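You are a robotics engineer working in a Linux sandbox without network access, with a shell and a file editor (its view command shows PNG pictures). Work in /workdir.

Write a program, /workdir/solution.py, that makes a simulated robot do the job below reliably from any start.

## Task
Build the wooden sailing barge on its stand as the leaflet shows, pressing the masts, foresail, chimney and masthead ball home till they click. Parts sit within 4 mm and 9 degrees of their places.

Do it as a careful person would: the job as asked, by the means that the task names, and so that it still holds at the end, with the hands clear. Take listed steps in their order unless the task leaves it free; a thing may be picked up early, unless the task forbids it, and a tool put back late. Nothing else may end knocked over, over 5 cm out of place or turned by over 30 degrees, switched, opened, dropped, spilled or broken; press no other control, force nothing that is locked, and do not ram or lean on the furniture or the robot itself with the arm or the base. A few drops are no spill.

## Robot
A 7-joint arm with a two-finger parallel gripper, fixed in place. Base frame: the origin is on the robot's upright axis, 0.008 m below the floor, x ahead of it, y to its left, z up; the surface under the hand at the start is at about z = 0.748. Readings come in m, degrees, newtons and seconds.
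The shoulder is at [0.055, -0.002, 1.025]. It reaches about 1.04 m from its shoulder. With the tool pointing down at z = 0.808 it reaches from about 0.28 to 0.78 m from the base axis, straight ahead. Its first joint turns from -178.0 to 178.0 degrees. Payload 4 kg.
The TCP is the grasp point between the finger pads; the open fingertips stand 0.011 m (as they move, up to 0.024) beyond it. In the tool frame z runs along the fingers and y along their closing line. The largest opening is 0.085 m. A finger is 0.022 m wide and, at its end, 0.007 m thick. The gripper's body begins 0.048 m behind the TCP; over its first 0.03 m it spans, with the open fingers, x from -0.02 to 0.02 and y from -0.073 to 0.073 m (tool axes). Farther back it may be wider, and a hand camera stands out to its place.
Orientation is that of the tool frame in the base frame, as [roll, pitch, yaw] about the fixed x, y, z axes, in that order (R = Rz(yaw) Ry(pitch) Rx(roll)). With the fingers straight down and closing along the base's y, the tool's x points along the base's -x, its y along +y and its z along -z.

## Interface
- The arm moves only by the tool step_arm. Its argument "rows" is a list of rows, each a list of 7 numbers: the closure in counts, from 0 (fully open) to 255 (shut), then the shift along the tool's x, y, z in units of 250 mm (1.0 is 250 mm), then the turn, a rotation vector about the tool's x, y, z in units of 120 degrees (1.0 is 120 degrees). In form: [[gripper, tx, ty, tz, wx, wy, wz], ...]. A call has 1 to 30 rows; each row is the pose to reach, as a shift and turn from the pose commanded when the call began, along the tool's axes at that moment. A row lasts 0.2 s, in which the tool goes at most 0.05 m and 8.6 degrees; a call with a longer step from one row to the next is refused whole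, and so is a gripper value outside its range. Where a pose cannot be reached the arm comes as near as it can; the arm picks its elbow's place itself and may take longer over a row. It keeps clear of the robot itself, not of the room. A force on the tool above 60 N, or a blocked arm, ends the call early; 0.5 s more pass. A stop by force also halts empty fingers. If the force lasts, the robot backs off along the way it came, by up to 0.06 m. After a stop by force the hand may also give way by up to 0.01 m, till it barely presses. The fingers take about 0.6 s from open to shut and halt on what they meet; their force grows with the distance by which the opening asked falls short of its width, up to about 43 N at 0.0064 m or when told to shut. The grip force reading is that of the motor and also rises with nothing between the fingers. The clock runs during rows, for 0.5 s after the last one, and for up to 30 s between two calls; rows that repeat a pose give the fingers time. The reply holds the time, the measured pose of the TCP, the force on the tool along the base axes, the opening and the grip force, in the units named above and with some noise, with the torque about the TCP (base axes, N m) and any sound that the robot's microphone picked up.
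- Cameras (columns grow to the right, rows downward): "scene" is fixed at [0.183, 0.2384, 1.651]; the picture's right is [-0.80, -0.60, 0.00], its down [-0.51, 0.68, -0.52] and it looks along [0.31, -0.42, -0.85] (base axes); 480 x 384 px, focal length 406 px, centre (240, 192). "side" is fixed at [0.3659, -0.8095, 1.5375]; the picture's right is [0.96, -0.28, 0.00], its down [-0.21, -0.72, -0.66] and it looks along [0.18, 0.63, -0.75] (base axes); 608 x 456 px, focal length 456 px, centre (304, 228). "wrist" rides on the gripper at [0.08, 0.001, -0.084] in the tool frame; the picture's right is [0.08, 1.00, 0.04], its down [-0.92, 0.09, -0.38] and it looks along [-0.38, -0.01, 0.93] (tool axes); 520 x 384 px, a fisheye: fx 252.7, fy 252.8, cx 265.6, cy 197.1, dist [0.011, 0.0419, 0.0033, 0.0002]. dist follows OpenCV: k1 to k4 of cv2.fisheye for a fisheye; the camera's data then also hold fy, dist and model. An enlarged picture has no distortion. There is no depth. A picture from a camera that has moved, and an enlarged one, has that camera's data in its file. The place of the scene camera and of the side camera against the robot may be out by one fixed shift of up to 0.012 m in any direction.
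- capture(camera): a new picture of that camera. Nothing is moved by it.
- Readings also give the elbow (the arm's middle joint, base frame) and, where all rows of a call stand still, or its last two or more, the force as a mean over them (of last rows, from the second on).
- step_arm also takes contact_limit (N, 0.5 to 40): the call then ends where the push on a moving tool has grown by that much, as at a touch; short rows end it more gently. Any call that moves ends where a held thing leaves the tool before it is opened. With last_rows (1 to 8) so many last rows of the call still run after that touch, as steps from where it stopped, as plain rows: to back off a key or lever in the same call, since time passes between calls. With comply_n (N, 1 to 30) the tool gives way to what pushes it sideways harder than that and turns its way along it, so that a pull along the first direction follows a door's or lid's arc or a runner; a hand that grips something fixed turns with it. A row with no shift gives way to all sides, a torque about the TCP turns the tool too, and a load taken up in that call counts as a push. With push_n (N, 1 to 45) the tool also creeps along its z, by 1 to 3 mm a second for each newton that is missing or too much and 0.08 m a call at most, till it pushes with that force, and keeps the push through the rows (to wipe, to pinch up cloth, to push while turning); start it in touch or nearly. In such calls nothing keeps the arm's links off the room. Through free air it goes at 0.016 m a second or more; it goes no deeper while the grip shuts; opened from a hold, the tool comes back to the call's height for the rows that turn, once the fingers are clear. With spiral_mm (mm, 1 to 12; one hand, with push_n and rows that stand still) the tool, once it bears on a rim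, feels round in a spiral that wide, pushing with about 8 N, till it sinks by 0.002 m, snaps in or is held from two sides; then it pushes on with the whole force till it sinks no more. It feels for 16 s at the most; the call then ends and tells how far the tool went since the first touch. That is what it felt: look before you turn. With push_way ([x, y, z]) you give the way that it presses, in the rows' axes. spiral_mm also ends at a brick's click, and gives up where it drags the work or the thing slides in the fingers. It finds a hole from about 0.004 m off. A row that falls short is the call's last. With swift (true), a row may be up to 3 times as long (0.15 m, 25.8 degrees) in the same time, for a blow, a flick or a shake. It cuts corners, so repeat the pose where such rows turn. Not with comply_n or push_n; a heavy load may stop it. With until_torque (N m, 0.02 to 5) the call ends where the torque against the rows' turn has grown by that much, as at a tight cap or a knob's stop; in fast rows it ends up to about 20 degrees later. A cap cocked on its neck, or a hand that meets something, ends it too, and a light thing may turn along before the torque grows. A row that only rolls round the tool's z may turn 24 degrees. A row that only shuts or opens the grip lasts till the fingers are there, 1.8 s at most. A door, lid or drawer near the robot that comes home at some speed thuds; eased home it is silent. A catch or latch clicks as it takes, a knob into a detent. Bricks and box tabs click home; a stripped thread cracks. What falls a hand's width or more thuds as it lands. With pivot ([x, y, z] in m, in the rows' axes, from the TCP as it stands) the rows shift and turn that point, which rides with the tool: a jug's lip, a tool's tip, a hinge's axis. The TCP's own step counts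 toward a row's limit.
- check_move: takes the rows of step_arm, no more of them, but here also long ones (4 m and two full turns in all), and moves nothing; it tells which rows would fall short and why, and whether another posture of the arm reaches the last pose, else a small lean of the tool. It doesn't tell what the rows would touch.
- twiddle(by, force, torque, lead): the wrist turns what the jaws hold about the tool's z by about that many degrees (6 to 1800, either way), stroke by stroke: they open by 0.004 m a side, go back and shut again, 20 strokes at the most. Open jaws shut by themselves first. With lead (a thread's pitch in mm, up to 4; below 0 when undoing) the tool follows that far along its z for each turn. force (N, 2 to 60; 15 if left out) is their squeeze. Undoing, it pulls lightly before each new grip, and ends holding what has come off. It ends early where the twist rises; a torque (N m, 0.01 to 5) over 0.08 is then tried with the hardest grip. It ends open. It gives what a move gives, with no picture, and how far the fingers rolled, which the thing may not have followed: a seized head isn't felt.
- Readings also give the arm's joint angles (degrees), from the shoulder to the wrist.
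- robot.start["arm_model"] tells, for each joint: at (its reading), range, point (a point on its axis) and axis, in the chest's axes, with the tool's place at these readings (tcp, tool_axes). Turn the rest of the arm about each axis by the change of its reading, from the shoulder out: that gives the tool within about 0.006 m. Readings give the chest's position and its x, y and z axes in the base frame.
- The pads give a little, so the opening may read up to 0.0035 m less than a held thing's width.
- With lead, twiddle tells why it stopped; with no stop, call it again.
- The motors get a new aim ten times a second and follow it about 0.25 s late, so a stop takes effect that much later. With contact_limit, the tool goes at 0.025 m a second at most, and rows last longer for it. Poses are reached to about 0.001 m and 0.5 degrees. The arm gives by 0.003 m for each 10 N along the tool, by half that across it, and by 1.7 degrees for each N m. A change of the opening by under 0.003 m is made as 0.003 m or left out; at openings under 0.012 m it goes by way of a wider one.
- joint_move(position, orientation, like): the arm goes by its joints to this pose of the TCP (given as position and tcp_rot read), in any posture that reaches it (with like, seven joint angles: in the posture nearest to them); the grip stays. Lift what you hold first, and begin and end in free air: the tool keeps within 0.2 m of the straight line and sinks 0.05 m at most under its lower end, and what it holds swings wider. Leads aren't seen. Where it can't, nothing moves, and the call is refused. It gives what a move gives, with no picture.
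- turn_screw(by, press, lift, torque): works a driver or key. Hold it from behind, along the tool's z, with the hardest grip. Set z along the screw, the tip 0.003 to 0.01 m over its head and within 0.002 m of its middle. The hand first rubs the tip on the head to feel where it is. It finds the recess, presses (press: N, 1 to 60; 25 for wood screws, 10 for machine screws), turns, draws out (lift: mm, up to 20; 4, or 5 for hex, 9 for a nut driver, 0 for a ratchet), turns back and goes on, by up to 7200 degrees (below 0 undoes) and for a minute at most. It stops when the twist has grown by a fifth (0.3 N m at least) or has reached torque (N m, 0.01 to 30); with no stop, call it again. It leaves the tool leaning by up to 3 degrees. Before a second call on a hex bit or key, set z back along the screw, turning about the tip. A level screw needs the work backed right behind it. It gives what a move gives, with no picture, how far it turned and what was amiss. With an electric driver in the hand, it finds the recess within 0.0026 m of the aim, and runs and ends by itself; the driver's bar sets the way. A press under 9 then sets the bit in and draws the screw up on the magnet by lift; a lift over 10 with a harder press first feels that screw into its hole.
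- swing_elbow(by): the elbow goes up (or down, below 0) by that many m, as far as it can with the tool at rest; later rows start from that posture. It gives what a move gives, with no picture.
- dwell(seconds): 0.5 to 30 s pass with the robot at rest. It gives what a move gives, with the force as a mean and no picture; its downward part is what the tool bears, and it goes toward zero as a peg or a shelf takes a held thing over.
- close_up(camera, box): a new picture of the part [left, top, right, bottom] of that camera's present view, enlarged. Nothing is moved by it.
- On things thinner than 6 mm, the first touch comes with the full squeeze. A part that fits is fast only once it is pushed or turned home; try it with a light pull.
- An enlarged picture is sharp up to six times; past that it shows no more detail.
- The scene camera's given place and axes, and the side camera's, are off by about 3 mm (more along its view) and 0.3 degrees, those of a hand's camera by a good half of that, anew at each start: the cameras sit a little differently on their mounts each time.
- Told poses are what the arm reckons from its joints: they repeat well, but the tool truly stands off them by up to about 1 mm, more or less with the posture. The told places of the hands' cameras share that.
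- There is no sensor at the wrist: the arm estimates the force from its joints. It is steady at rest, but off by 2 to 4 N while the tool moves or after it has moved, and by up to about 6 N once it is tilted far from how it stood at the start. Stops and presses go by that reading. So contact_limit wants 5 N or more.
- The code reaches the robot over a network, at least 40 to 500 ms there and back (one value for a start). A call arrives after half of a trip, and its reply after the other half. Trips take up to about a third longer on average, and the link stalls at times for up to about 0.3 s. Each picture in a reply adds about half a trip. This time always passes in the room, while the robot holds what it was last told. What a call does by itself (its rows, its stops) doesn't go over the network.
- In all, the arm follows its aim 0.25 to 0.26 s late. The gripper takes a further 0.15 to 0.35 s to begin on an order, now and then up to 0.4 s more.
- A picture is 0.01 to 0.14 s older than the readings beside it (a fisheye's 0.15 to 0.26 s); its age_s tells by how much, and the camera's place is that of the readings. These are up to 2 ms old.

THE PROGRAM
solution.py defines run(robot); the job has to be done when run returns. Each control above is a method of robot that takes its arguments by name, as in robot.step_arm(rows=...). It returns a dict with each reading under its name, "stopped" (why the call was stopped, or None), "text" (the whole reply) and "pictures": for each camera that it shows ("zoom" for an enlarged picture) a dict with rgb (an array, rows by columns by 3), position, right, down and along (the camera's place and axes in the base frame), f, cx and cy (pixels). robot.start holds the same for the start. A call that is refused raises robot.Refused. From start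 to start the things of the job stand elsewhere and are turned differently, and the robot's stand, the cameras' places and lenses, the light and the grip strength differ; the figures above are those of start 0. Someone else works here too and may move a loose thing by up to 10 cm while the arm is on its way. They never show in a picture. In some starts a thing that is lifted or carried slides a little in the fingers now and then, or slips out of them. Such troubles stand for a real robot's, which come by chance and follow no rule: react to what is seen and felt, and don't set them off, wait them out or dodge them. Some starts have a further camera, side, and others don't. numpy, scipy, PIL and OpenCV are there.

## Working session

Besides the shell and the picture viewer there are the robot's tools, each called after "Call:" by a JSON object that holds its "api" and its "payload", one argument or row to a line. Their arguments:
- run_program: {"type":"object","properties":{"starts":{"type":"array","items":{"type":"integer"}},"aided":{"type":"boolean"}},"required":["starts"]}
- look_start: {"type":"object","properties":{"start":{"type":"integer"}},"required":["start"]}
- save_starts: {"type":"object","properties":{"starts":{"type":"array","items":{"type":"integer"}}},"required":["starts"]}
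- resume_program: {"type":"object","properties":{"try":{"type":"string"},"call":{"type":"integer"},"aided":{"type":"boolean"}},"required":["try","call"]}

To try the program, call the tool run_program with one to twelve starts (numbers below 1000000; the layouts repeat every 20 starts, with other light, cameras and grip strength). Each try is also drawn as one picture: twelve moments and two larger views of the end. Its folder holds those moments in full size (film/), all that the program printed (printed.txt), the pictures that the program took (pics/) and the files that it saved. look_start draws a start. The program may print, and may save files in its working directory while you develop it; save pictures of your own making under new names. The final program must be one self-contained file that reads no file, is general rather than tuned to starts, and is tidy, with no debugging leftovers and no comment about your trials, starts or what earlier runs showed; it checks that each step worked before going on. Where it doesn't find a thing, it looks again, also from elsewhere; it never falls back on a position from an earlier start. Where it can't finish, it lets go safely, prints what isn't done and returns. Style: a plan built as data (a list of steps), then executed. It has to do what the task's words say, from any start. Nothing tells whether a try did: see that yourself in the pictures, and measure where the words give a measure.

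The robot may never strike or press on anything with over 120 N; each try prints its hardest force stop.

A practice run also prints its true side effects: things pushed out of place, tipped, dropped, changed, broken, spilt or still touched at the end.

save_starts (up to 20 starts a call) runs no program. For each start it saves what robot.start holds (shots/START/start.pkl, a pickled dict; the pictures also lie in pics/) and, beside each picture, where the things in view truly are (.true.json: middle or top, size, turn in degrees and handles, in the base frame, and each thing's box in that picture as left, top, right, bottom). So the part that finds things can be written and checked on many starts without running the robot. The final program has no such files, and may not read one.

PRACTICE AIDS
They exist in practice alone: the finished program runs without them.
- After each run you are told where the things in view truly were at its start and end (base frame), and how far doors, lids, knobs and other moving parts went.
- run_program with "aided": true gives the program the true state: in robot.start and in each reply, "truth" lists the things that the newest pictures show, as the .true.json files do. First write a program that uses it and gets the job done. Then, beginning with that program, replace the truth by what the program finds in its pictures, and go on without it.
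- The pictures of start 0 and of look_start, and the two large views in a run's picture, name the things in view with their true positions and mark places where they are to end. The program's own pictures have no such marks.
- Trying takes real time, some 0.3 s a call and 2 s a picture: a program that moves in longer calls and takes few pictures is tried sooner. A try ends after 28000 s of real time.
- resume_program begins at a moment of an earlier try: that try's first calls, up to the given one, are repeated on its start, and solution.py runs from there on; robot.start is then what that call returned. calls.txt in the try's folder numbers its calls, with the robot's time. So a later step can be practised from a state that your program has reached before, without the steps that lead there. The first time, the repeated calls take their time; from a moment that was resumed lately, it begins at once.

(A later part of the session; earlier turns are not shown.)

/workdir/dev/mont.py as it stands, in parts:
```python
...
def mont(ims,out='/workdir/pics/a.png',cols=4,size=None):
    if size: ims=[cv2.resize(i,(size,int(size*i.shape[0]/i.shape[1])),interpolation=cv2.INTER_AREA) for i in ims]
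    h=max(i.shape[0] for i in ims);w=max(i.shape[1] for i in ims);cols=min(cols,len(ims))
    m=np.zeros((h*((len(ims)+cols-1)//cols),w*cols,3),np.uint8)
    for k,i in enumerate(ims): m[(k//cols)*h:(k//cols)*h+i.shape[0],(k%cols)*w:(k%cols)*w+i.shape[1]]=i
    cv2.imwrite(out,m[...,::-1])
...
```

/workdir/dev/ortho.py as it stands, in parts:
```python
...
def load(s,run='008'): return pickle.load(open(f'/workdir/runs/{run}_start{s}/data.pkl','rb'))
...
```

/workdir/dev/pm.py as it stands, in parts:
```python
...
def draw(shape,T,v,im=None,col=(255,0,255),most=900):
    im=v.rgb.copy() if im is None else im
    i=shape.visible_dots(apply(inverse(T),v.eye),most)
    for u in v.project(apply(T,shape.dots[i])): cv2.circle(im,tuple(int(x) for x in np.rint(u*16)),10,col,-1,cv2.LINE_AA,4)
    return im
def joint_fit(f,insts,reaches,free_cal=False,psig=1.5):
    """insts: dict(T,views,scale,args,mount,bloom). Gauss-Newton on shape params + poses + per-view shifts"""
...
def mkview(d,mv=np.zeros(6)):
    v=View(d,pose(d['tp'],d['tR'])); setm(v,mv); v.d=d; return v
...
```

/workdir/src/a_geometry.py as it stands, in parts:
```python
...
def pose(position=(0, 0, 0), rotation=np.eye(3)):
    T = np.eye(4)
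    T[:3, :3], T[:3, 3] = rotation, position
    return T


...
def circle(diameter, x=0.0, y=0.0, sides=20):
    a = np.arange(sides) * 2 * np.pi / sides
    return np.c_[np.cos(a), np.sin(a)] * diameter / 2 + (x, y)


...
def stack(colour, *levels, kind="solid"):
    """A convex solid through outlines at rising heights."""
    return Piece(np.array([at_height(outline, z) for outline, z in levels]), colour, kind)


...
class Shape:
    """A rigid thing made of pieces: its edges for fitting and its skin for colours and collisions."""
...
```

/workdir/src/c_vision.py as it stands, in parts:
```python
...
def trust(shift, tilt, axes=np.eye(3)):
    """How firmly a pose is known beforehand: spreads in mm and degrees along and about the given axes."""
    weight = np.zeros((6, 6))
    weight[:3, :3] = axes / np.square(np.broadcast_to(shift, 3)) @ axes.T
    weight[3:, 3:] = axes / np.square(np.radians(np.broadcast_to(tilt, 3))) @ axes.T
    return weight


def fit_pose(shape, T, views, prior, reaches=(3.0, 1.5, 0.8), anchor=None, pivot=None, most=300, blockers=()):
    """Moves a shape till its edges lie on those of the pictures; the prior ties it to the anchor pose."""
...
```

```bash
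cd /workdir && cat dev/pm.py && cat dev/ortho.py dev/mont.py
```

```text
# parametric models for measuring
exec(open('/workdir/src/a_geometry.py').read()); exec(open('/workdir/src/c_vision.py').read())
import inspect,json,os,pickle,sys
sys.path.insert(0,'/workdir/dev')
from mont import mont
from ortho import load
def hull(x0=-167,w0=35,x1=-134,w1=44,x2=-97,w2=48,x3=80,x4=113,w4=42,x5=138,w5=31,x6=158,w6=16,sx=-156,sq=6.5,sqt=3.6,sh=19,stp=2.5,ax=-124,so=16,si=11,soh=19,cx=-89,cy=15,pd=5.5,pt=2.6,ch=20,ptp=4,l0=-58,l1=26,lw=17,lh=7,lc=1.5,lz=3,bx=12,by=38,mx=47,mo=18,mi=13,mh=19,s0=68,s1=98,wx=119,wy=15,wh=18,fx=144):
    half=[(x0,w0),(x1,w1),(x2,w2),(x3,w2),(x4,w4),(x5,w5),(x6,w6),(169,3)]
    deck=np.array([(x,-y) for x,y in half]+half[::-1])
    P=[stack('deck',(deck*[.9,.8],-30),(deck,0)),peg(square,sq,sqt,sx,0,0,sh,stp)]
    for s in (-1,1): P+=[peg(square,sq,sqt,bx,s*by,0,sh,stp),peg(circle,pd,pt,cx,s*cy,0,ch,ptp),peg(circle,pd,pt,wx,s*wy,0,wh,ptp)]
    for x,o,i,h in ((ax,so,si,soh),(mx,mo,mi,mh),(fx,so,si,soh)): P+=[prism('green',square(o,x),0,h),mouth(square(i,x),h)]
    for a,b in ((l0,l1),(s0,s1)): P+=[stack('brown',(oblong(a,b,-lw,lw),0),(oblong(a,b,-lw,lw),lh-lz),(oblong(a+lc,b-lc,lc-lw,lw-lc),lh))]
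    return P
def rudder(a=-11.5,b=8.5,w=8.5,h=15,hole=7.2,f0=-12,f1=-18.5,f2=-41,z0=-29,z1=-13,z2=15,t=3.2):
    return [prism('white',oblong(a,b,-w,w),0,h),mouth(square(hole),h),mouth(square(hole),0),plate('white',[(f0,z0),(f0,z2),(f1,z2),(f2,z1),(f2,z0)],-t,t)]
def lee(s,a=8.7,w=8.5,w1=10.7,h=15,hole=7.2,y0=11,y1=16,zt=15,x1=-9,x2=-63,z2=-3,x3=-66.5,z3=-15,x4=-58,z4=-27,z5=0.5):
    return [prism('wood',oblong(-a,a,*sorted((-s*w,s*w1))),0,h),mouth(square(hole),h),mouth(square(hole),0),plate('wood',[(a,zt),(x1,zt),(x2,z2),(x3,z3),(x4,z4),(a,z5)],s*y0,s*y1)]
def cabin(a=19,b=25,h=20,hole=6.6,cy=15,pd=5.5,pt=2.6,ph=31,ptp=4,wd=8,wx=9.5,wz=11):
    return [prism('white',oblong(-a,a,-b,b),0,h),peg(circle,pd,pt,0,0,h,ph,ptp)]+[mouth(circle(hole,0,s*cy),z) for s in (-1,1) for z in (0,h)]+[porthole(wd,s*wx,t*b,wz) for s in (-1,1) for t in (-1,1)]
def longh(a=45.5,b=21,h=14,pd=5.5,pt=2.6,ph=28.5,ptp=4,pitch=22):
    return [prism('green',oblong(-a,a,-b,b),0,h)]+[peg(circle,pd,pt,k*pitch,0,h,ph,ptp) for k in (-1.5,-.5,.5,1.5)]
def shorth(a=19,b=21,h=14,pd=12,pt=5.5,ph=28,ptp=7):
    return [prism('green',oblong(-a,a,-b,b),0,h),peg(circle,pd,pt,0,0,h,ph,ptp)]
def windlass(a=8.5,y0=8,y1=22,h=19,hole=6.6,cy=15,dd=13,dz=11):
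    return [prism('blue',oblong(-a,a,y0,y1),0,h),prism('blue',oblong(-a,a,-y1,-y0),0,h),plate('blue',circle(dd,0,dz),-y0,y0)]+[mouth(circle(hole,0,s*cy),z) for s in (-1,1) for z in (0,h)]
def barrel(d0=16,d1=18.2,d2=19,h=23,hole=6.6):
    return [stack('wood',*[(circle(d),z*h) for d,z in ((d0,0),(d1,.25),(d2,.5),(d1,.75),(d0,1))]),mouth(circle(hole),0),mouth(circle(hole),h)]
def chimney(d0=13.6,d1=16,z=22,h=26,hole=6.4):
    return [prism('black',circle(d0),0,z),prism('black',circle(d1),z,h),mouth(circle(hole),0),mouth(circle(hole),h)]
def buoy(R=12,r=5.2,rz=5.2):
    return [Piece(np.array([at_height(circle(2*(R+r*np.cos(a)),sides=24),rz+rz*np.sin(a)) for a in np.linspace(0,2*np.pi,17)]),'buoy','ring')]
def topsail(a=15,h=33,hole=9.2,z1=31,x2=-82,z2=7,z0=1,t=1.6):
    return [prism('wood',square(a),0,h),mouth(square(hole),h),mouth(square(hole),0),plate('ochre',[(-a/2,z1),(x2,z2),(-a/2,z0)],-t,t)]
def mainm(a=10,z1=124,c=15,z2=127,b=8,z3=161,bt=6,bz=2,pd=5.5,pt=2.6,ptp=4,s0=45,s1=122,x2=-84,s2=129,x3=-106.5,s3=43,t=1.6):
    return [prism('wood',square(a),22,z1),prism('wood',square(c),z1,z2),peg(square,b,bt,0,0,z2,z3,bz),peg(circle,pd,pt,0,0,z3,172,ptp),plate('sail',[(-a/2,s0),(-a/2,s1),(x2,s2),(x3,s3)],-t,t)]
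def smallm(a=7.7,h=100,s0=37,s1=87,x2=-44,x3=-57,s3=35,t=1.6):
    return [prism('wood',square(a),22,h),plate('sail',[(-a/2,s0),(-a/2,s1),(x2,102.6),(x3,s3)],-t,t)]
def fore(a=7.7,s0=33,s1=42,x2=-80,s2=120,x3=-74,s3=35,t=1.6):
    return [prism('wood',square(a),22,44),plate('white',[(-a/2,s0),(-a/2,s1),(x2,s2),(x3,s3)],-t,t)]
def defaults(f):
    d={k:float(p.default) for k,p in inspect.signature(f).parameters.items() if p.default is not p.empty}
    fn=f'/workdir/dev/par_{f.__name__}.json'
    if os.path.exists(fn): d.update({k:v for k,v in json.load(open(fn)).items() if k in d})
    return d
def draw(shape,T,v,im=None,col=(255,0,255),most=900):
    im=v.rgb.copy() if im is None else im
    i=shape.visible_dots(apply(inverse(T),v.eye),most)
    for u in v.project(apply(T,shape.dots[i])): cv2.circle(im,tuple(int(x) for x in np.rint(u*16)),10,col,-1,cv2.LINE_AA,4)
    return im
def joint_fit(f,insts,reaches,free_cal=False,psig=1.5):
    """insts: dict(T,views,scale,args,mount,bloom). Gauss-Newton on shape params + poses + per-view shifts"""
    par=defaults(f); keys=list(par); p0=np.array([par[k] for k in keys]); p=p0.copy()
    for I in insts:
        for v in I['views']: v.sh=np.zeros(3)
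    for reach in reaches:
        cols=len(p); 
        for I in insts: I['c']=cols; cols+=14+3*len(I['views'])
        H=np.zeros((cols,cols)); g=np.zeros(cols); H[:len(p),:len(p)]=np.eye(len(p))/psig**2; g[:len(p)]=(p-p0)/psig**2
        rms=[]
        for I in insts:
            mk=lambda q:f(*I.get('args',()),**dict(zip(keys,q)))
            S=I['shape']=Shape(mk(p),I['scale'],0.5); c=I['c']; T=I['T']
            dE=np.array([(np.concatenate([piece_edges(x) for x in mk(p+0.01*e)])[:,:2]*I['scale']-S.edges[:,:2])/0.01 for e in np.eye(len(p))])
            tl=I.get('tilt',20)
            pri=np.r_[[1/400]*3,[1/np.radians(tl)**2]*2,1/np.radians(20)**2,1/(0.03 if free_cal and not I.get('ref') else 1e-6)**2,[1/(2.0 if free_cal else 1e-5)**2]*3,[1/np.radians(.2 if free_cal else 1e-5)**2]*3,1/(1 if free_cal else 1e-4)**2,[1/0.4**2]*(3*len(I['views']))]
            idx=np.arange(c,c+len(pri)); H[idx,idx]+=pri
            if free_cal: g[c+7:c+13]+=pri[7:13]*I['mv']
            for k,v in enumerate(I['views']):
                g[c+14+3*k:c+17+3*k]+=v.sh/0.4**2
                m=match_edges(S,T,v,reach,3000 if free_cal else 500)
                if m is None: continue
                pts,e,sl=edge_errors(S,T,v,m); e=e-I['bloom']*m.rising
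                tol=max(1.2,reach*0.5*v.zoom_at(pts.mean(0))); w=edge_weights(m,e,tol)*0.2/tol
                J=np.zeros((len(e),cols)); ei=S.edge_of[m.index]; sh=S.share[m.index]
                J[:,:len(p)]=np.einsum('pnk,nk->np',dE[:,ei,0]*(1-sh)+dE[:,ei,1]*sh,sl@T[:3,:3])
                Rt=v.tool[:3,:3]
                J[:,c:c+14]=np.c_[sl,np.cross(pts-T[:3,3],sl),(sl*(pts-T[:3,3])).sum(1),-sl@Rt,-np.cross(pts-v.eye,sl)@Rt,-m.rising]
                J[:,c+14+3*k:c+17+3*k]=-sl
                H+=J.T*w@J; g+=J.T@(w*e); rms.append(np.median(abs(e[m.strength>2])))
        d=-np.linalg.solve(H,g); p+=d[:len(p)]
        for I in insts:
            c=I['c']; I['T']=shifted(turned_about(I['T'],I['T'][:3,3],cv2.Rodrigues(d[c+3:c+6])[0]),d[c:c+3]); I['scale']*=1+d[c+6]; I['mv']=I['mv']+d[c+7:c+13]; I['bloom']+=d[c+13]
            for k,v in enumerate(I['views']):
                v.sh+=d[c+14+3*k:c+17+3*k]; setm(v,I['mv']); v.camera[:3,3]+=v.sh
    sig=np.sqrt(np.diag(np.linalg.inv(H)))
    print(f.__name__,'med err %.2f'%np.median(rms),' '.join(f'{k}={x:.2f}'+('?' if s>0.3 else '') for k,x,s in zip(keys,p,sig)))
    return dict(zip(keys,p))
def setm(v,mv):
    v.remount(shifted(turned_about(np.eye(4),(inverse(v.tool)@v.told)[:3,3],cv2.Rodrigues(np.array(mv[3:]))[0]),mv[:3]))
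def mkview(d,mv=np.zeros(6)):
    v=View(d,pose(d['tp'],d['tR'])); setm(v,mv); v.d=d; return v
def board(x0=-335,x1=328,y0=-196,y1=124,ins=10,z=-49.5,zt=-58.3,hx=302,hy=76.6,fy=-9.6,sx=-239.5,ho=17,mo=19,hh=21,hi=11,mi=13,tx=-239.5,ty=0,tw=7.7,th=32,rx=-260,ry=-96,rw=13,rh=31,ax=-239.5,ay=-158,bx=297,lh=29,pw=6.7,ph=14):
    P=[prism('deck',oblong(x0,x1,y0,y1),zt,z),mouth(oblong(x0+ins,x1-ins,y0+ins,y1-ins),z)]
    for x,y,o,i in ((hx,hy,mo,mi),(hx,fy,ho,hi),(sx,hy,ho,hi)): P+=[prism('deck',square(o,x,y),z,z+hh),mouth(square(i,x,y),z+hh)]
    P+=[peg(square,tw,4.5,tx,ty,z,z+th,2.5)]
    for x,y,h in ((rx,ry,rh),(ax,ay,lh),(bx,ay,lh)): P+=[prism('deck',square(rw,x,y),z,z+h),peg(square,pw,3.3,x,y,z+h,z+h+ph,2.8)]
    return P
import sys,pickle,numpy as np,cv2
sys.path.insert(0,'/workdir/dev')
from mont import mont
def load(s,run='008'): return pickle.load(open(f'/workdir/runs/{run}_start{s}/data.pkl','rb'))
def proj(d,P):
    c=(P-np.array(d['position'])*1000)@np.array([d['right'],d['down'],d['along']]).T
    return c[...,:2]/c[...,2:]*d['f']+[d['cx']-.5,d['cy']-.5]
def ray(d,uv):
    return np.array(d['position'])*1000,np.array([(uv[0]+.5-d['cx'])/d['f'],(uv[1]+.5-d['cy'])/d['f'],1])@np.array([d['right'],d['down'],d['along']])
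def tri(obs):
    A=np.zeros((3,3));b=np.zeros(3)
    for d,uv in obs:
        o,r=ray(d,uv); r/=np.linalg.norm(r); M=np.eye(3)-np.outer(r,r); A+=M; b+=M@o
    return np.linalg.solve(A,b)
def ortho(d,o,ax,ay,xr,yr,k=5,grid=10):
    xs=np.arange(xr[0],xr[1],1/k); ys=np.arange(yr[1],yr[0],-1/k)
    P=o+xs[None,:,None]*ax+ys[:,None,None]*ay
    uv=proj(d,P).astype(np.float32); im=cv2.remap(d['rgb'],uv[...,0],uv[...,1],cv2.INTER_CUBIC); g=im.copy()
    for x in range(-400,400,grid):
        u=int(round((x-xr[0])*k)); v=int(round((yr[1]-x)*k))
        cv2.line(g,(u,0),(u,5000),(255,0,255),1); cv2.line(g,(0,v),(5000,v),(255,0,255),1)
    im=cv2.addWeighted(im,.7,g,.3,0)
    for x in range(-400,400,grid):
        u=int(round((x-xr[0])*k)); v=int(round((yr[1]-x)*k))
        cv2.putText(im,str(x),(u-10,12),0,.35,(255,0,0),1); cv2.putText(im,str(x),(0,v+3),0,.35,(255,0,0),1)
    return im
import sys,pickle,numpy as np,cv2
def mont(ims,out='/workdir/pics/a.png',cols=4,size=None):
    if size: ims=[cv2.resize(i,(size,int(size*i.shape[0]/i.shape[1])),interpolation=cv2.INTER_AREA) for i in ims]
    h=max(i.shape[0] for i in ims);w=max(i.shape[1] for i in ims);cols=min(cols,len(ims))
    m=np.zeros((h*((len(ims)+cols-1)//cols),w*cols,3),np.uint8)
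    for k,i in enumerate(ims): m[(k//cols)*h:(k//cols)*h+i.shape[0],(k%cols)*w:(k%cols)*w+i.shape[1]]=i
    cv2.imwrite(out,m[...,::-1])
if __name__=='__main__':
    D=pickle.load(open(f'/workdir/runs/{sys.argv[1]}/data.pkl','rb'))
    ims=[]
    for tag in sys.argv[4:]:
      for k,d in enumerate(D):
        if d['tag']==tag or str(k)==tag:
            im=np.array(d['rgb']); cv2.putText(im,str(k),(5,30),0,1,(255,0,255),2); ims.append(im)
    mont(ims,cols=int(sys.argv[2]),size=int(sys.argv[3]))
```

View /workdir/start0/pics/000_scene.png

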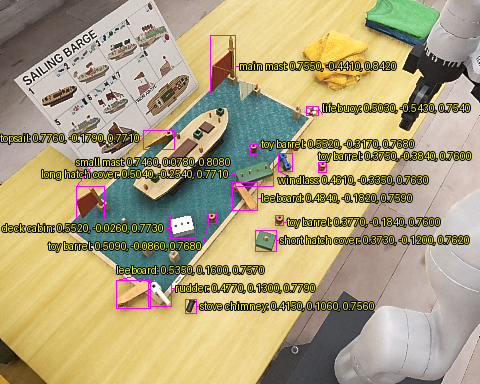

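View /workdir/start0/pics/000_side.png

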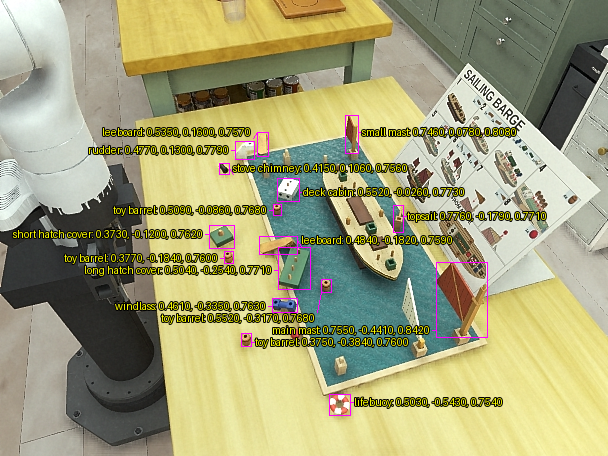

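```bash
cd /workdir && ls pics shots/0 shots/0/pics runs/009_start0 && cat shots/0/pics/*scene.true.json | head -c 5000; for f in dev/par_*.json; do echo $f; python3 -c "
import json,sys
print({k:round(v,2) for k,v in json.load(open('$f')).items()})"; done; cat solution.py | tail -50
```

```text
pics:
a.png
b.png
m_scene0.png
m_scene1.png
m_side0.png
m_side1.png

runs/009_start0:
calls.txt
data.pkl
film
film.png
log.txt
pics
printed.txt
solution.py

shots/0:
pics
start.pkl

shots/0/pics:
000_scene.json
000_scene.png
000_scene.true.json
000_side.json
000_side.png
000_side.true.json
000_wrist.json
000_wrist.png
000_wrist.true.json
{"time_s": 0.0, "things": [{"name": "rudder", "centre": [0.477, 0.13, 0.779], "size": [0.05, 0.017, 0.044], "yaw": -7.0, "tilt": 0, "foot_top_z": [0.757, 0.801], "box": [148, 281, 171, 306]}, {"name": "leeboard", "centre": [0.535, 0.16, 0.757], "size": [0.075, 0.025, 0.042], "yaw": 54.0, "tilt": 90, "foot_top_z": [0.738, 0.776], "box": [116, 280, 150, 308]}, {"name": "leeboard", "centre": [0.484, -0.182, 0.759], "size": [0.075, 0.025, 0.042], "yaw": 7.0, "tilt": 90, "foot_top_z": [0.731, 0.787], "box": [232, 182, 257, 210]}, {"name": "deck cabin", "centre": [0.552, -0.026, 0.773], "size": [0.038, 0.05, 0.031], "yaw": 142.0, "tilt": 0, "foot_top_z": [0.757, 0.788], "box": [170, 215, 195, 238]}, {"name": "long hatch cover", "centre": [0.504, -0.254, 0.771], "size": [0.091, 0.042, 0.029], "yaw": -122.0, "tilt": 0, "foot_top_z": [0.757, 0.786], "box": [235, 161, 273, 186]}, {"name": "toy barrel", "centre": [0.552, -0.317, 0.768], "size": [0.019, 0.018, 0.023], "yaw": -142.0, "tilt": 0, "foot_top_z": [0.757, 0.78], "box": [250, 144, 257, 154]}, {"name": "toy barrel", "centre": [0.509, -0.086, 0.768], "size": [0.019, 0.018, 0.023], "yaw": 4.0, "tilt":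 0, "foot_top_z": [0.757, 0.78], "box": [208, 213, 216, 223]}, {"name": "toy barrel", "centre": [0.375, -0.384, 0.76], "size": [0.019, 0.018, 0.023], "yaw": 22.0, "tilt": 0, "foot_top_z": [0.748, 0.771], "box": [318, 162, 326, 172]}, {"name": "toy barrel", "centre": [0.377, -0.184, 0.76], "size": [0.019, 0.018, 0.023], "yaw": 145.0, "tilt": 0, "foot_top_z": [0.748, 0.771], "box": [275, 215, 283, 225]}, {"name": "short hatch cover", "centre": [0.373, -0.12, 0.762], "size": [0.038, 0.042, 0.028], "yaw": -72.0, "tilt": 0, "foot_top_z": [0.748, 0.776], "box": [255, 230, 276, 251]}, {"name": "lifebuoy", "centre": [0.503, -0.543, 0.754], "size": [0.035, 0.033, 0.01], "yaw": -98.0, "tilt": 0, "foot_top_z": [0.748, 0.759], "box": [306, 106, 318, 115]}, {"name": "windlass", "centre": [0.461, -0.335, 0.763], "size": [0.017, 0.044, 0.019], "yaw": -119.0, "tilt": 13, "foot_top_z": [0.748, 0.778], "box": [278, 153, 292, 171]}, {"name": "topsail", "centre": [0.776, -0.179, 0.771], "size": [0.09, 0.015, 0.033], "yaw": -123.0, "tilt": 5, "foot_top_z": [0.75, 0.792], "box": [143, 130, 174, 149]}, {"name": "stove chimney", "centre": [0.415, 0.106, 0.756], "size": [0.016, 0.015, 0.026], "yaw": 18.0, "tilt": 88, "foot_top_z": [0.747, 0.764], "box": [185, 299, 196, 313]}, {"name": "small mast", "centre": [0.746, 0.078, 0.808], "size": [0.061, 0.008, 0.103], "yaw": -89.0, "tilt": 2, "foot_top_z": [0.755, 0.86], "box": [76, 186, 104, 219]}, {"name": "main mast", "centre": [0.755, -0.441, 0.842], "size": [0.114, 0.015, 0.172], "yaw": -89.0, "tilt": 2, "foot_top_z": [0.754, 0.93], "box": [210, 35, 235, 93]}]}dev/par_barrel.json
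{'d0': 15.82, 'd1': 18.8, 'd2': 19.15, 'h': 23.11, 'hole': 6.82}
dev/par_board.json
{'x0': -332.55, 'x1': 325.9, 'y0': -199.69, 'y1': 123.65, 'ins': 10.4, 'z': -49.73, 'zt': -57.67, 'hx': 302.94, 'hy': 76.85, 'fy': -9.32, 'sx': -243.21, 'ho': 19.67, 'mo': 21.74, 'hh': 22.97, 'hi': 10.91, 'mi': 12.79, 'tx': -243.14, 'ty': 0.09, 'tw': 7.66, 'th': 30.07, 'rx': -261.19, 'ry': -94.96, 'rw': 15.52, 'rh': 33.1, 'ax': -242.47, 'ay': -157.65, 'bx': 293.54, 'lh': 34.1, 'pw': 6.75, 'ph': 12.25}
dev/par_buoy.json
{'R': 12.22, 'r': 5.31, 'rz': 5.29}
dev/par_cabin.json
{'a': 19.07, 'b': 24.84, 'h': 20.42, 'hole': 6.94, 'cy': 15.33, 'pd': 5.64, 'pt': 2.54, 'ph': 31.24, 'ptp': 3.64, 'wd': 8.22, 'wx': 9.58, 'wz': 10.82}
dev/par_chimney.json
{'d0': 13.47, 'd1': 16.35, 'z': 22.16, 'h': 26.04, 'hole': 6.54}
dev/par_fore.json
{'a': 7.67, 's0': 33.45, 's1': 43.29, 'x2': -81.35, 's2': 121.61, 'x3': -74.52, 's3': 35.33, 't': 1.82}
dev/par_hull.json
{'x0': -165.98, 'w0': 34.51, 'x1': -132.45, 'w1': 44.1, 'x2': -94.17, 'w2': 47.94, 'x3': 78.24, 'x4': 111.74, 'w4': 42.17, 'x5': 137.62, 'w5': 30.66, 'x6': 157.0, 'w6': 16.08, 'sx': -155.4, 'sq': 6.78, 'sqt': 3.27, 'sh': 19.22, 'stp': 2.83, 'ax': -122.83, 'so': 16.0, 'si': 10.85, 'soh': 17.3, 'cx': -88.36, 'cy': 15.31, 'pd': 5.63, 'pt': 2.47, 'ch': 19.24, 'ptp': 3.72, 'l0': -58.15, 'l1': 24.96, 'lw': 16.66, 'lh': 6.88, 'lc': 1.92, 'lz': 3.24, 'bx': 11.16, 'by': 38.29, 'mx': 45.63, 'mo': 17.91, 'mi': 12.77, 'mh': 17.31, 's0': 67.21, 's1': 96.75, 'wx': 118.38, 'wy': 15.31, 'wh': 17.31, 'fx': 143.28}
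dev/par_lee.json
{'a': 8.53, 'w': 8.55, 'w1': 10.27, 'h': 14.87, 'hole': 7.56, 'y0': 10.66, 'y1': 16.15, 'zt': 14.58, 'x1': -8.94, 'x2': -63.02, 'z2': -2.51, 'x3': -66.65, 'z3': -13.62, 'x4': -57.52, 'z4': -26.41, 'z5': 1.91}
dev/par_longh.json
{'a': 45.62, 'b': 20.76, 'h': 14.98, 'pd': 5.67, 'pt': 2.51, 'ph': 28.7, 'ptp': 3.45, 'pitch': 22.6}
dev/par_mainm.json
{'a': 9.6, 'z1': 124.61, 'c': 15.24, 'z2': 127.48, 'b': 7.72, 'z3': 160.9, 'bt': 7.69, 'bz': 2.0, 'pd': 5.75, 'pt': 2.61, 'ptp': 3.66, 's0': 44.94, 's1': 121.02, 'x2': -84.29, 's2': 128.64, 'x3': -107.23, 's3': 42.86, 't': 1.84}
dev/par_rudder.json
{'a': -11.86, 'b': 8.56, 'w': 8.56, 'h': 14.89, 'hole': 7.5, 'f0': -12.17, 'f1': -19.08, 'f2': -41.93, 'z0': -28.47, 'z1': -13.89, 'z2': 14.54, 't': 3.73}
dev/par_shorth.json
{'a': 18.9, 'b': 20.78, 'h': 15.08, 'pd': 12.26, 'pt': 5.57, 'ph': 27.87, 'ptp': 7.25}
dev/par_smallm.json
{'a': 7.71, 'h': 100.05, 's0': 37.89, 's1': 87.28, 'x2': -44.09, 'x3': -57.46, 's3': 35.88, 't': 1.84}
dev/par_topsail.json
{'a': 15.13, 'h': 33.03, 'hole': 8.52, 'z1': 32.98, 'x2': -81.79, 'z2': 6.44, 'z0': 1.08, 't': 1.82}
dev/par_windlass.json
{'a': 8.52, 'y0': 8.75, 'y1': 21.9, 'h': 18.82, 'hole': 7.07, 'cy': 15.31, 'dd': 13.37, 'dz': 10.85}
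        return s.r
    def shoot(s,tag,pt,half):
        p,R=s.pose(); c=(R@s.cR).T@(pt-p-R@s.cp); w=s.w
        h=half/c[2]; xy=c[:2]/c[2]+h*np.array([[-1,0],[1,0],[0,-1],[0,1]])
        r=np.linalg.norm(xy,axis=1); th=np.arctan(r); k=w['dist']
        uv=xy*((th*(1+k[0]*th**2+k[1]*th**4+k[2]*th**6))/r)[:,None]*w['f']+[w['cx'],w['cy']]
        box=[float(x) for x in (*np.maximum(uv.min(0),0),*np.minimum(uv.max(0),[520,384]))]
        z=s.robot.close_up(camera='wrist',box=box)
        d=dict(z['pictures']['zoom']); d.update(tag=tag,pt=pt,tp=p,tR=R,truth=z.get('truth'),opening=s.r['opening']); s.data.append(d)
        print(tag,np.round(box),d['f'],d['cx'],d['cy'],file=s.log,flush=True)
    def view(s,pt,az,off,dist):
        # camera stands in direction az from pt, off degrees from vertical
        for tilt in (max(0,off-30),max(0,off-40),max(0,off-15)):
            R=(Rot.from_euler('z',az,degrees=True)*Rot.from_euler('y',tilt,degrees=True)*Rot.from_euler('x',180,degrees=True)).as_matrix()
            cam=pt+dist*Rot.from_euler('yz',[off,az],degrees=True).apply([0,0,1])
            p=cam-R@s.cp
            if ik(p,R) is not None: return p,R
        for tilt in (-off-10,-off,-off+10):
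            R=(Rot.from_euler('z',az+180,degrees=True)*Rot.from_euler('y',tilt,degrees=True)*Rot.from_euler('x',180,degrees=True)).as_matrix()
            p=cam-R@s.cp
            if ik(p,R) is not None: return p,R
    def save(s): pickle.dump(s.data,open('data.pkl','wb'))
def fixed(c,cam,pt,half,tag):
    w=c.robot.start['pictures'][cam]; q=np.array([w['right'],w['down'],w['along']])@(pt-np.array(w['position'])*1000)
    u=q[:2]/q[2]*w['f']+[w['cx'],w['cy']]; h=half/q[2]*w['f']
    d=dict(c.robot.close_up(camera=cam,box=[float(x) for x in (*(u-h),*(u+h))])['pictures']['zoom']); p,R=c.pose(); d.update(tag=tag,pt=pt,tp=p,tR=R,opening=c.r['opening']); c.data.append(d)
def down(yaw,tilt=0): return (Rot.from_euler('z',yaw,degrees=True)*Rot.from_euler('y',tilt,degrees=True)*Rot.from_euler('x',180,degrees=True)).as_matrix()
def run(robot):
    c=C(robot)
    c.go([420,-440,1000],down(-90))
    c.go([450,-440,1150],down(-15,0),190); c.go(c.p); fixed(c,'side',c.p+[20,0,70],130,'hand')
    c.go([450,-440,1100],down(-100,-45),190); c.go(c.p); fixed(c,'side',c.p-50*c.R[:,2],110,'hand')
    c.go(c.p,g=80); c.go(c.p); fixed(c,'side',c.p-50*c.R[:,2],110,'hand')
    c.go([400,-470,850],down(-60))
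    for g in (0,100,180,255):
        c.go([400,-470,790],g=g); c.go(c.p); c.shoot('fingers',c.p+10*c.R[:,2],20+c.r['opening']*500)
        c.go([400,-470,745],step=2,contact_limit=6); c.go([400,-470,790])
    b=np.array([467.,-394,757])
    c.go([467,-394,850],down(-90),150); c.go(c.p); c.shoot('ball',b,25)
    d=c.data[-1]; a=d['rgb'].astype(float); m=(a[...,0]>1.8*a[...,1]); v,u=np.nonzero(m)
    ray=np.array([(u.mean()+.5-d['cx'])/d['f'],(v.mean()+.5-d['cy'])/d['f'],1])@np.array([d['right'],d['down'],d['along']]); o=np.array(d['position'])*1000+c.R@[.27,-2.2,-2.5]
    b=o+ray*(757-o[2])/ray[2]
    for R,off in ((down(-90,40),60),(down(-20,-30),70)):
        c.go(b-off*R[:,2],R); c.go(c.p); c.shoot('ball',b,20)
    for pt,tag in ((b,'ball'),(np.array([375.,-384,760]),'barrel')):
        c.go([pt[0],pt[1],850],down(-90),150)
        c.go([pt[0],pt[1],776],step=5,contact_limit=6); c.go(c.p,g=255); c.go(c.p+[0,0,50]); c.go(c.p); c.shoot('held',c.p+18*c.R[:,2],22)
        c.go([440,-440,1050]); c.go([440,-520,1150],down(-90,-100)); c.go(c.p); fixed(c,'side',c.p+18*c.R[:,2],25,'under')
        c.go([440,-440,1050],down(-90)); c.go([pt[0],pt[1],800]); c.go([pt[0],pt[1],770],step=2,contact_limit=6); c.go(c.p,g=150); c.go(c.p+[0,0,70])
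    c.save()
```

```bash
cd /workdir && ls runs/00*/pics | head -120; python3 -c "
import pickle
for s in (0,1,2,8):
    D=pickle.load(open(f'runs/008_start{s}/data.pkl','rb'))
    from collections import Counter
    print(s,Counter(d['tag'] for d in D))
"
```

```text
runs/002_start1/pics:
000_scene.json
000_scene.png
000_side.json
000_side.png
000_wrist.json
000_wrist.png

runs/003_start0/pics:
000_scene.json
000_scene.png
000_side.json
000_side.png
000_wrist.json
000_wrist.png
001_zoom.json
001_zoom.png
002_zoom.json
002_zoom.png
003_zoom.json
003_zoom.png
004_zoom.json
004_zoom.png

runs/004_start0/pics:
000_scene.json
000_scene.png
000_side.json
000_side.png
000_wrist.json
000_wrist.png
001_zoom.json
001_zoom.png
002_zoom.json
002_zoom.png
003_zoom.json
003_zoom.png
004_zoom.json
004_zoom.png
005_zoom.json
005_zoom.png
006_zoom.json
006_zoom.png
007_zoom.json
007_zoom.png
008_zoom.json
008_zoom.png
009_zoom.json
009_zoom.png

runs/006_start0/pics:
000_scene.json
000_scene.png
000_side.json
000_side.png
000_wrist.json
000_wrist.png
007_wrist.json
007_wrist.png
008_zoom.json
008_zoom.png
009_zoom.json
009_zoom.png
011_zoom.json
011_zoom.png
012_zoom.json
012_zoom.png
030_wrist.json
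030_wrist.png

runs/007_start0/pics:
000_scene.json
000_scene.png
000_side.json
000_side.png
000_wrist.json
000_wrist.png

runs/007_start1/pics:
000_scene.json
000_scene.png
000_side.json
000_side.png
000_wrist.json
000_wrist.png

runs/008_start0/pics:
000_scene.json
000_scene.png
000_side.json
000_side.png
000_wrist.json
000_wrist.png
006_zoom.json
006_zoom.png
010_zoom.json
010_zoom.png
013_zoom.json
013_zoom.png
017_zoom.json
017_zoom.png
020_zoom.json
020_zoom.png
024_zoom.json
024_zoom.png
028_zoom.json
028_zoom.png
031_zoom.json
031_zoom.png
035_zoom.json
035_zoom.png
039_zoom.json
039_zoom.png
043_zoom.json
043_zoom.png
046_zoom.json
046_zoom.png
050_zoom.json
050_zoom.png
054_zoom.json
0 Counter({'leeboard': 12, 'windlass': 6, 'long hatch cover': 6, 'barrel': 5, 'short hatch cover': 5, 'deck cabin': 5, 'stove chimney': 5, 'rudder': 5, 'lifebuoy': 4, 'bow': 4, 'hull': 4, 'mid': 4, 'topsail': 4, 'aft': 4, 'small mast': 3, 'fore': 3, 'mtop': 2, 'mfoot': 2, 'main mast': 2})
1 Counter({'leeboard': 10, 'short hatch cover': 6, 'barrel': 6, 'rudder': 6, 'stove chimney': 6, 'windlass': 5, 'deck cabin': 5, 'lifebuoy': 4, 'bow': 4, 'hull': 4, 'mid': 4, 'long hatch cover': 4, 'aft': 4, 'topsail': 3, 'fore': 3, 'main mast': 2, 'small mast': 2, 'mtop': 1, 'mfoot': 1})
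2 Counter({'leeboard': 11, 'windlass': 6, 'short hatch cover': 6, 'rudder': 6, 'deck cabin': 6, 'barrel': 5, 'long hatch cover': 5, 'lifebuoy': 5, 'aft': 5, 'stove chimney': 5, 'mtop': 4, 'mfoot': 4, 'main mast': 4, 'fore': 4, 'bow': 4, 'hull': 4, 'mid': 4, 'topsail': 3, 'small mast': 3})
8 Counter({'leeboard': 8, 'windlass': 6, 'barrel': 6, 'short hatch cover': 5, 'long hatch cover': 5, 'rudder': 5, 'stove chimney': 5, 'lifebuoy': 4, 'bow': 4, 'mid': 4, 'aft': 4, 'topsail': 3, 'deck cabin': 3, 'main mast': 3, 'fore': 3, 'hull': 3, 'small mast': 2, 'mfoot': 2, 'mtop': 1})
```

```bash
cd /workdir && python3 -c "
import cv2,sys
sys.path.insert(0,'dev')
from mont import mont
ims=[cv2.imread(f'runs/004_start0/pics/00{k}_zoom.png')[...,::-1] for k in range(1,10)]
mont(ims,cols=3)
"
```

```text
(no output)
```

View /workdir/pics/a.png

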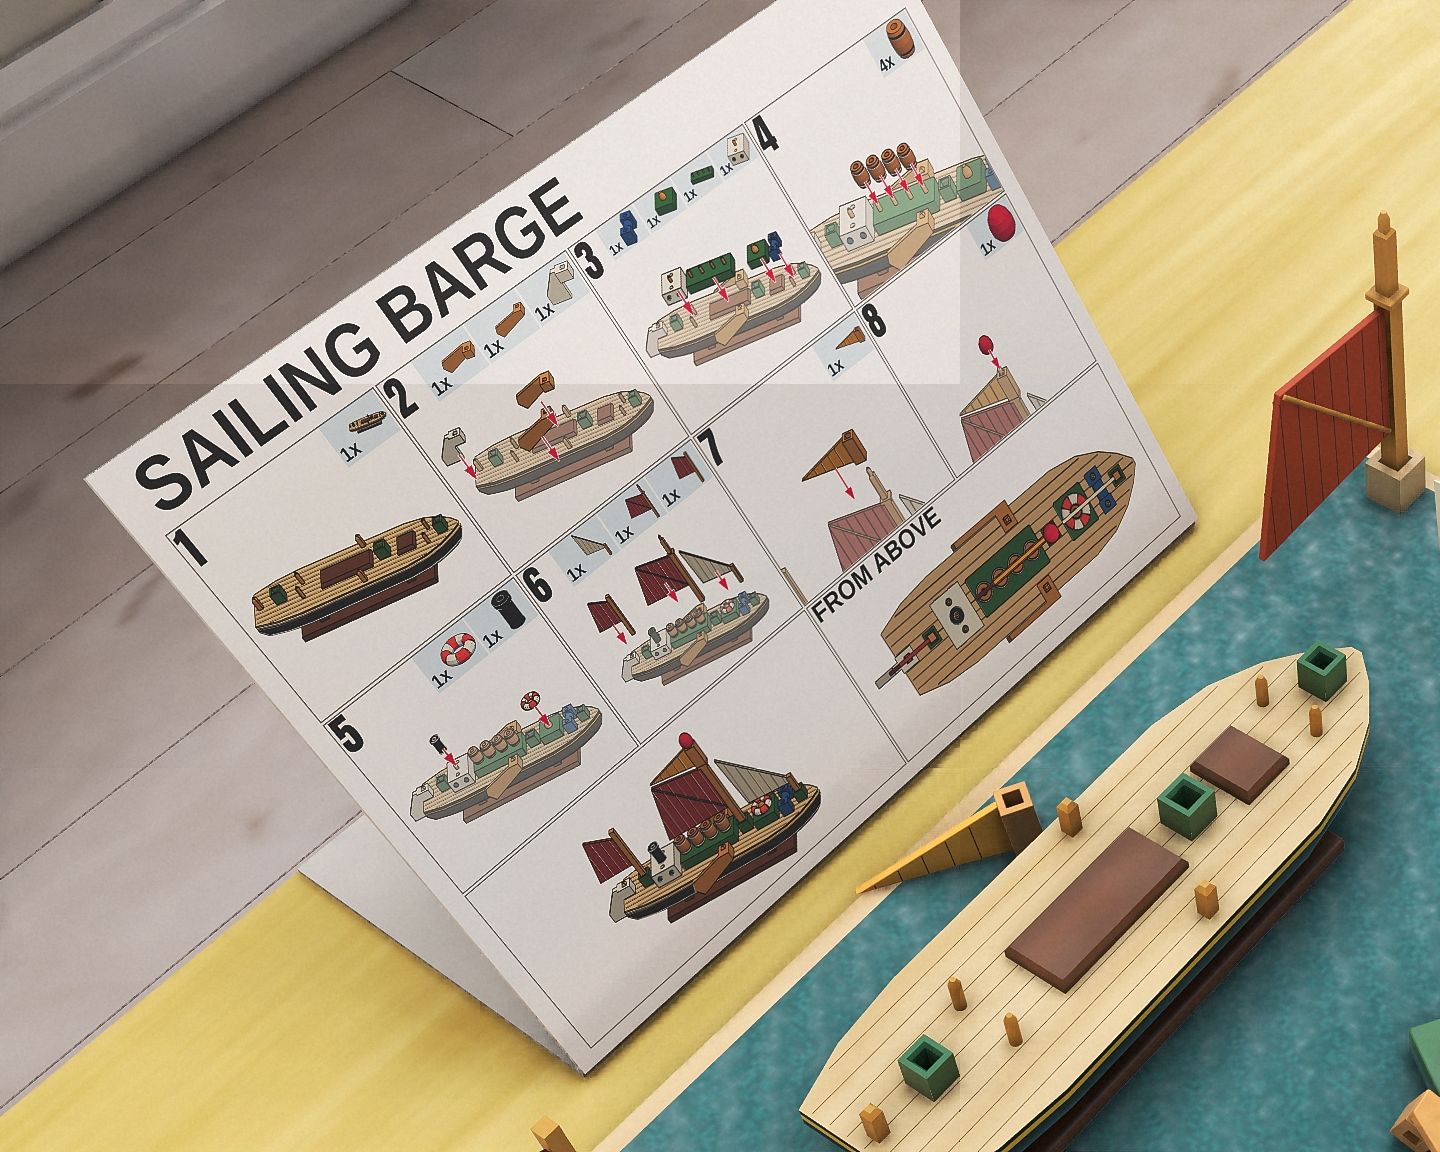

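```bash
cd /workdir && sed -n '1p;12p;13p' runs/009_start0/log.txt | cut -c1-900; python3 -c "
import pickle
s=pickle.load(open('shots/3/start.pkl','rb'))
print({k:v for k,v in s.items() if k not in ('pictures','text')})
print({k:v for k,v in s['pictures']['wrist'].items() if k!='rgb'})
"; python3 dev/mont.py 009_start0 4 400 ball held under hand
```

```text
go [ 420. -440. 1000.] {} [ 0.   0.  -0.8] t: 3.2 | position: [0.42, -0.44, 0.9992] | tcp_rot: [179.6, 0.1, -90.0] | force: [-0.3, -0.1, -0.2] | torque: [-0.14, 0.08, -0.13] | opening: 0.0852 | gripper_force: 0.1 | joint angles: [-58.3, 39.2, -16.2, 60.2, 10.4, 82.2, -45.8] | elbow: [0.1941, -0.228, 1.3518] | joints allow a turn about the tool's z of: [150.0, -250.0] | chest position: [0.0, -0.0, 1.0248] | chest axes: [[1.0, 0.0, 0.0], [0.0, 1.0, 0.0], [0.0, 0.0, 1.0]]
go [ 400. -470.  745.] {'contact_limit': 6} [-0.1  0.  14.3] t: 28.6 | position: [0.3999, -0.47, 0.7593] | tcp_rot: [-180.0, 0.1, -60.2] | force: [1.4, 0.7, 0.7] | torque: [-0.17, 0.4, -0.01] | opening: 0.0852 | gripper_force: 0.3 | joint angles: [-52.6, 54.0, 3.1, 76.3, -3.3, 49.9, -3.6] | elbow: [0.2632, -0.274, 1.2719] | joints allow a turn about the tool's z of: [210.0, -220.0] | chest position: [0.0, -0.0, 1.0248] | chest axes: [[1.0, 0.0, 0.0], [0.0, 1.0, 0.0], [0.0, 0.0, 1.0]] | stopped in row 19: the force on the tool changed by as much as was asked; the commanded pose now lies on the row's line, as far along as the tool got
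go [ 400. -470.  790.] {} [-0.1 -0.4 -0.1] t: 29.7 | position: [0.3999, -0.4704, 0.7899] | tcp_rot: [-179.9, 0.0, -60.2] | force: [1.4, -1.4, 1.6] | torque: [0.17, 0.34, -0.12] | opening: 0.0852 | gripper_force: 0.0 | joint angles: [-52.6, 51.3, 3.3, 75.6, -3.3, 53.2, -3.6] | elbow: [0.255, -0.2639, 1.2878] | joints allow a turn about the tool's z of: [210.0, -220.0] | chest position: [0.0, -0.0, 1.0248] | chest axes: [[1.0, 0.0, 0.0], [0.0, 1.0, 0.0], [0.0, 0.0, 1.0]]
{'stopped': None, 't': 0.0, 'position': [0.4121, 0.1405, 1.0452], 'tcp_rot': [179.9, 0.0, 179.9], 'force': [0.2, -0.1, -0.2], 'torque': [0.05, 0.0, -0.01], 'opening': 0.0853, 'gripper_force': 0.1, 'joint angles': [-19.5, 17.3, -54.0, 93.8, 14.3, 76.2, 143.2], 'elbow': [0.171, -0.0481, 1.428], 'chest position': [-0.0, -0.0, 1.0248], 'chest axes': [[1.0, -0.0002, 0.0], [0.0002, 1.0, 0.0], [0.0, 0.0, 1.0]], 'arm_model': {'at': [-19.52, 17.31, -54.01, 93.82, 14.32, 76.15, 143.19], 'range': [[-175.0, 175.0], [-126.0, 126.0], [-175.0, 175.0], [2.0, 145.0], [-175.0, 175.0], [-117.0, 117.0], [-175.0, 175.0]], 'point': [[0.06, 0.0, -0.1284], [0.0582, -0.0051, 0.0], [0.1151, -0.032, 0.2009], [0.1707, -0.0477, 0.4032], [0.3296, 0.0784, 0.3551], [0.412, 0.1401, 0.3299], [0.412, 0.1404, 0.1625]], 'axis': [[0.0, 0.0, 1.0], [0.3341, 0.9425, 0.0], [-0.2804, 0.0994, -0.9547], [-0.5317, 0.812, 0.2407], [-0.7787, -0.5805, 0.2381], [-0.5975, 0.8018, 0.0006], [-0.0007, -0.0012, 1.0]], 'slides': [False, False, False, False, False, False, False], 'tcp': [0.4121, 0.1406, 0.0204], 'tool_axes': [[-1.0, 0.002, -0.0007], [0.002, 1.0, 0.0012], [0.0007, 0.0012, -1.0]]}}
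{'position': array([0.3373, 0.1406, 1.1307]), 'right': array([0.0515, 0.9967, 0.0619]), 'down': array([ 0.8599, -0.0757,  0.5047]), 'along': array([ 0.5078,  0.0274, -0.8611]), 'f': 245.6, 'cx': 245.9, 'cy': 189.7, 'fy': 245.7, 'dist': array([ 0.0268,  0.0361,  0.0018, -0.0003]), 'model': 'fisheye', 'age_s': 0.234}
```

View /workdir/pics/a.png

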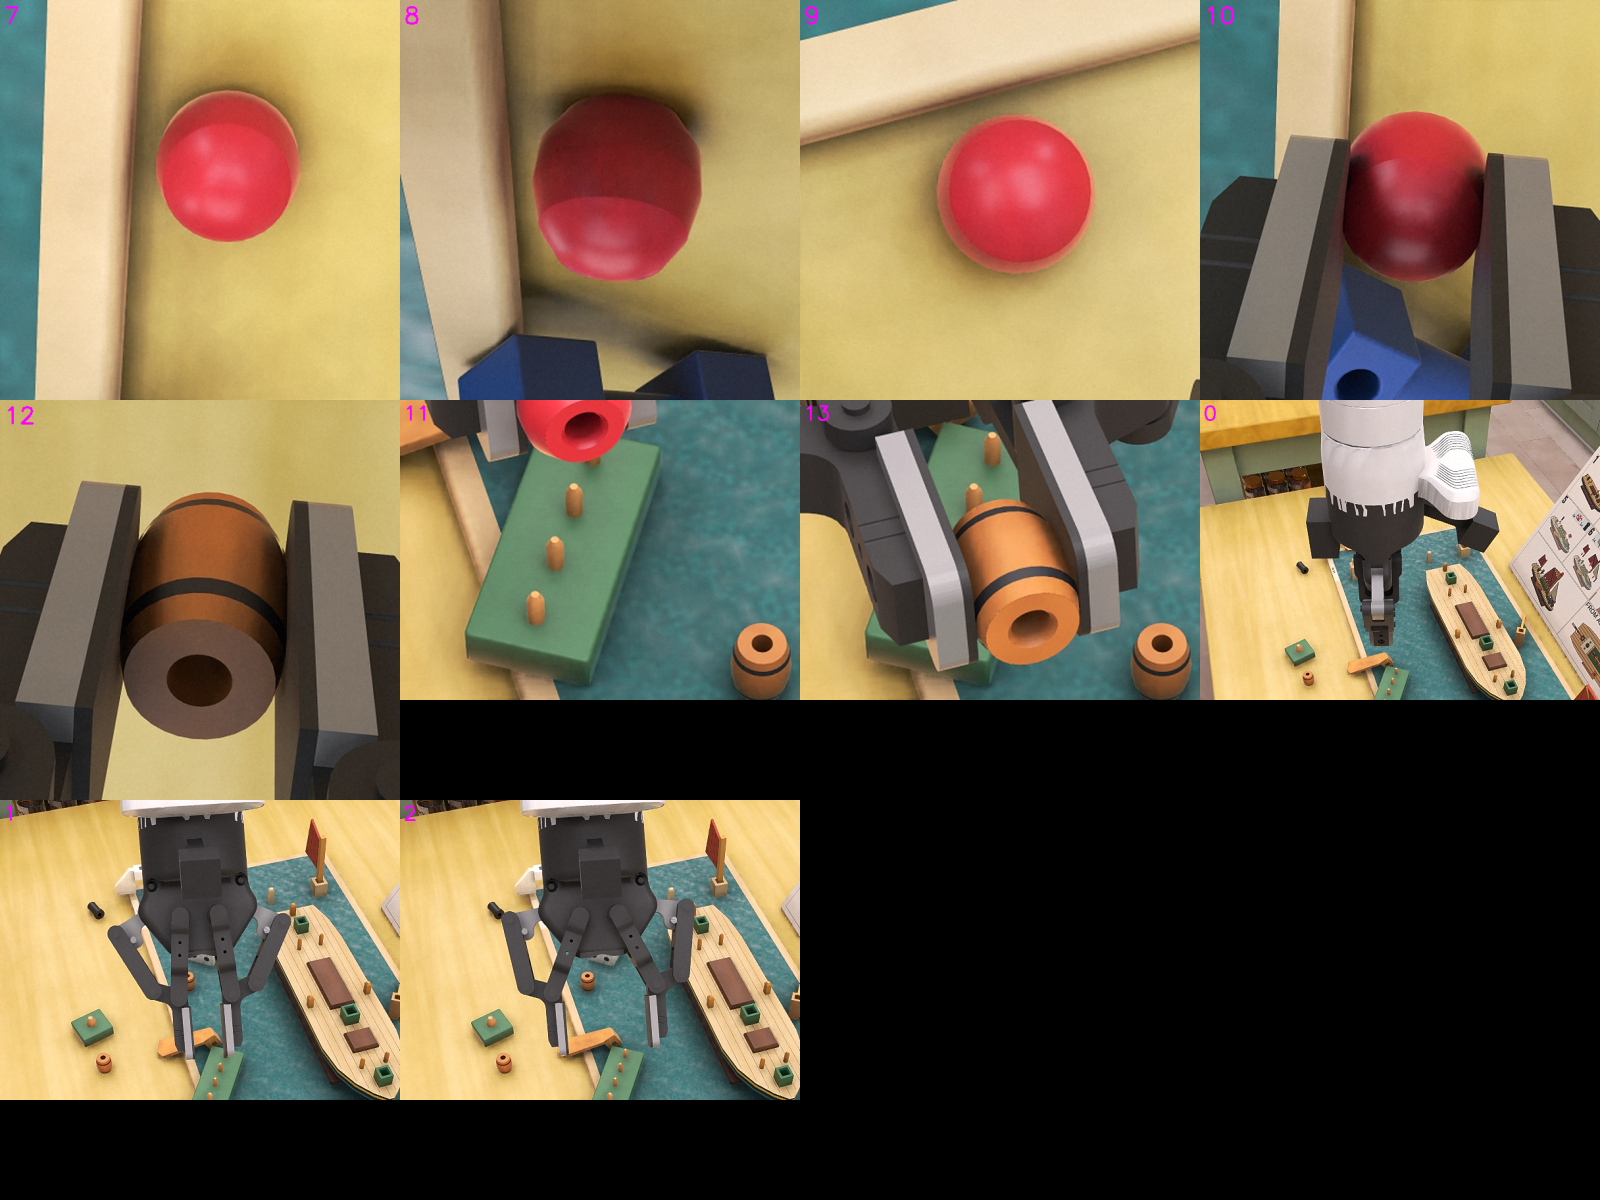

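```bash
cd /workdir && cat > dev/fit_ball.py <<'E'
exec(open('/workdir/dev/pm.py').read())
cal=pickle.load(open('dev/cal.pkl','rb')); print(cal[0])
D=load(0,'009')
def ball(d0=11.5,d1=16.5,z1=4,d2=17.6,z2=9,d3=15,z3=14.5,d4=8,z4=18):
    return [stack('red',*[(circle(d),z) for d,z in ((d0,0),(d1,z1),(d2,z2),(d3,z3),(d4,z4))])]
mv=cal[0]['mv'] if isinstance(cal[0],dict) else cal[0][2]
vs=[mkview(D[k],mv) for k in (7,8,9)]
T=pose(D[8]['pt']-[0,0,9])
T=fit_pose(Shape(ball()),T,vs,trust((5,5,.3),.01))
I=dict(T=T,views=vs,scale=1.0,bloom=0,mv=mv,tilt=0.01)
p=joint_fit(ball,[I],[1.5,1,1,.7,.5,.5,.3,.3]); print(I['T'][:3,3],[v.sh for v in vs])
ims=[draw(I['shape'],I['T'],v) for v in vs]
ims.append(cv2.resize(D[13]['rgb'][250:420,260:430],(520,520),interpolation=cv2.INTER_CUBIC))
ims.append(cv2.resize(D[0]['rgb'][0:420,100:520],(520,520),interpolation=cv2.INTER_CUBIC))
mont(ims,cols=3)
E
OPENBLAS_NUM_THREADS=1 python3 dev/fit_ball.py
```

```text
{'T': array([[ 1.98097508e-02,  9.99803767e-01,  4.65755974e-05,
         6.74080925e+02],
       [-9.99803765e-01,  1.98097471e-02,  7.80437502e-05,
        -1.92743463e+02],
       [ 7.71057846e-05, -4.81124848e-05,  9.99999996e-01,
         8.07371581e+02],
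       [ 0.00000000e+00,  0.00000000e+00,  0.00000000e+00,
         1.00000000e+00]]), 'scale': np.float64(0.9999999583398389), 'mv': array([ 2.73421415e-01, -2.19260724e+00, -2.47667634e+00, -8.49584859e-04,
       -1.99576094e-03, -1.96338638e-03]), 'bloom': np.float64(0.020742427519108233)}
ball med err 0.84 d0=13.35? d1=18.41 z1=4.11 d2=18.06 z2=9.27? d3=16.57 z3=13.67 d4=7.95 z4=18.00
[ 465.49261988 -397.18188431  748.70840617] [array([ 0.04958645, -0.0135898 ,  0.00046383]), array([-0.21634941,  0.05558632, -0.03097627]), array([ 0.16676346, -0.0420006 ,  0.03050829])]
```

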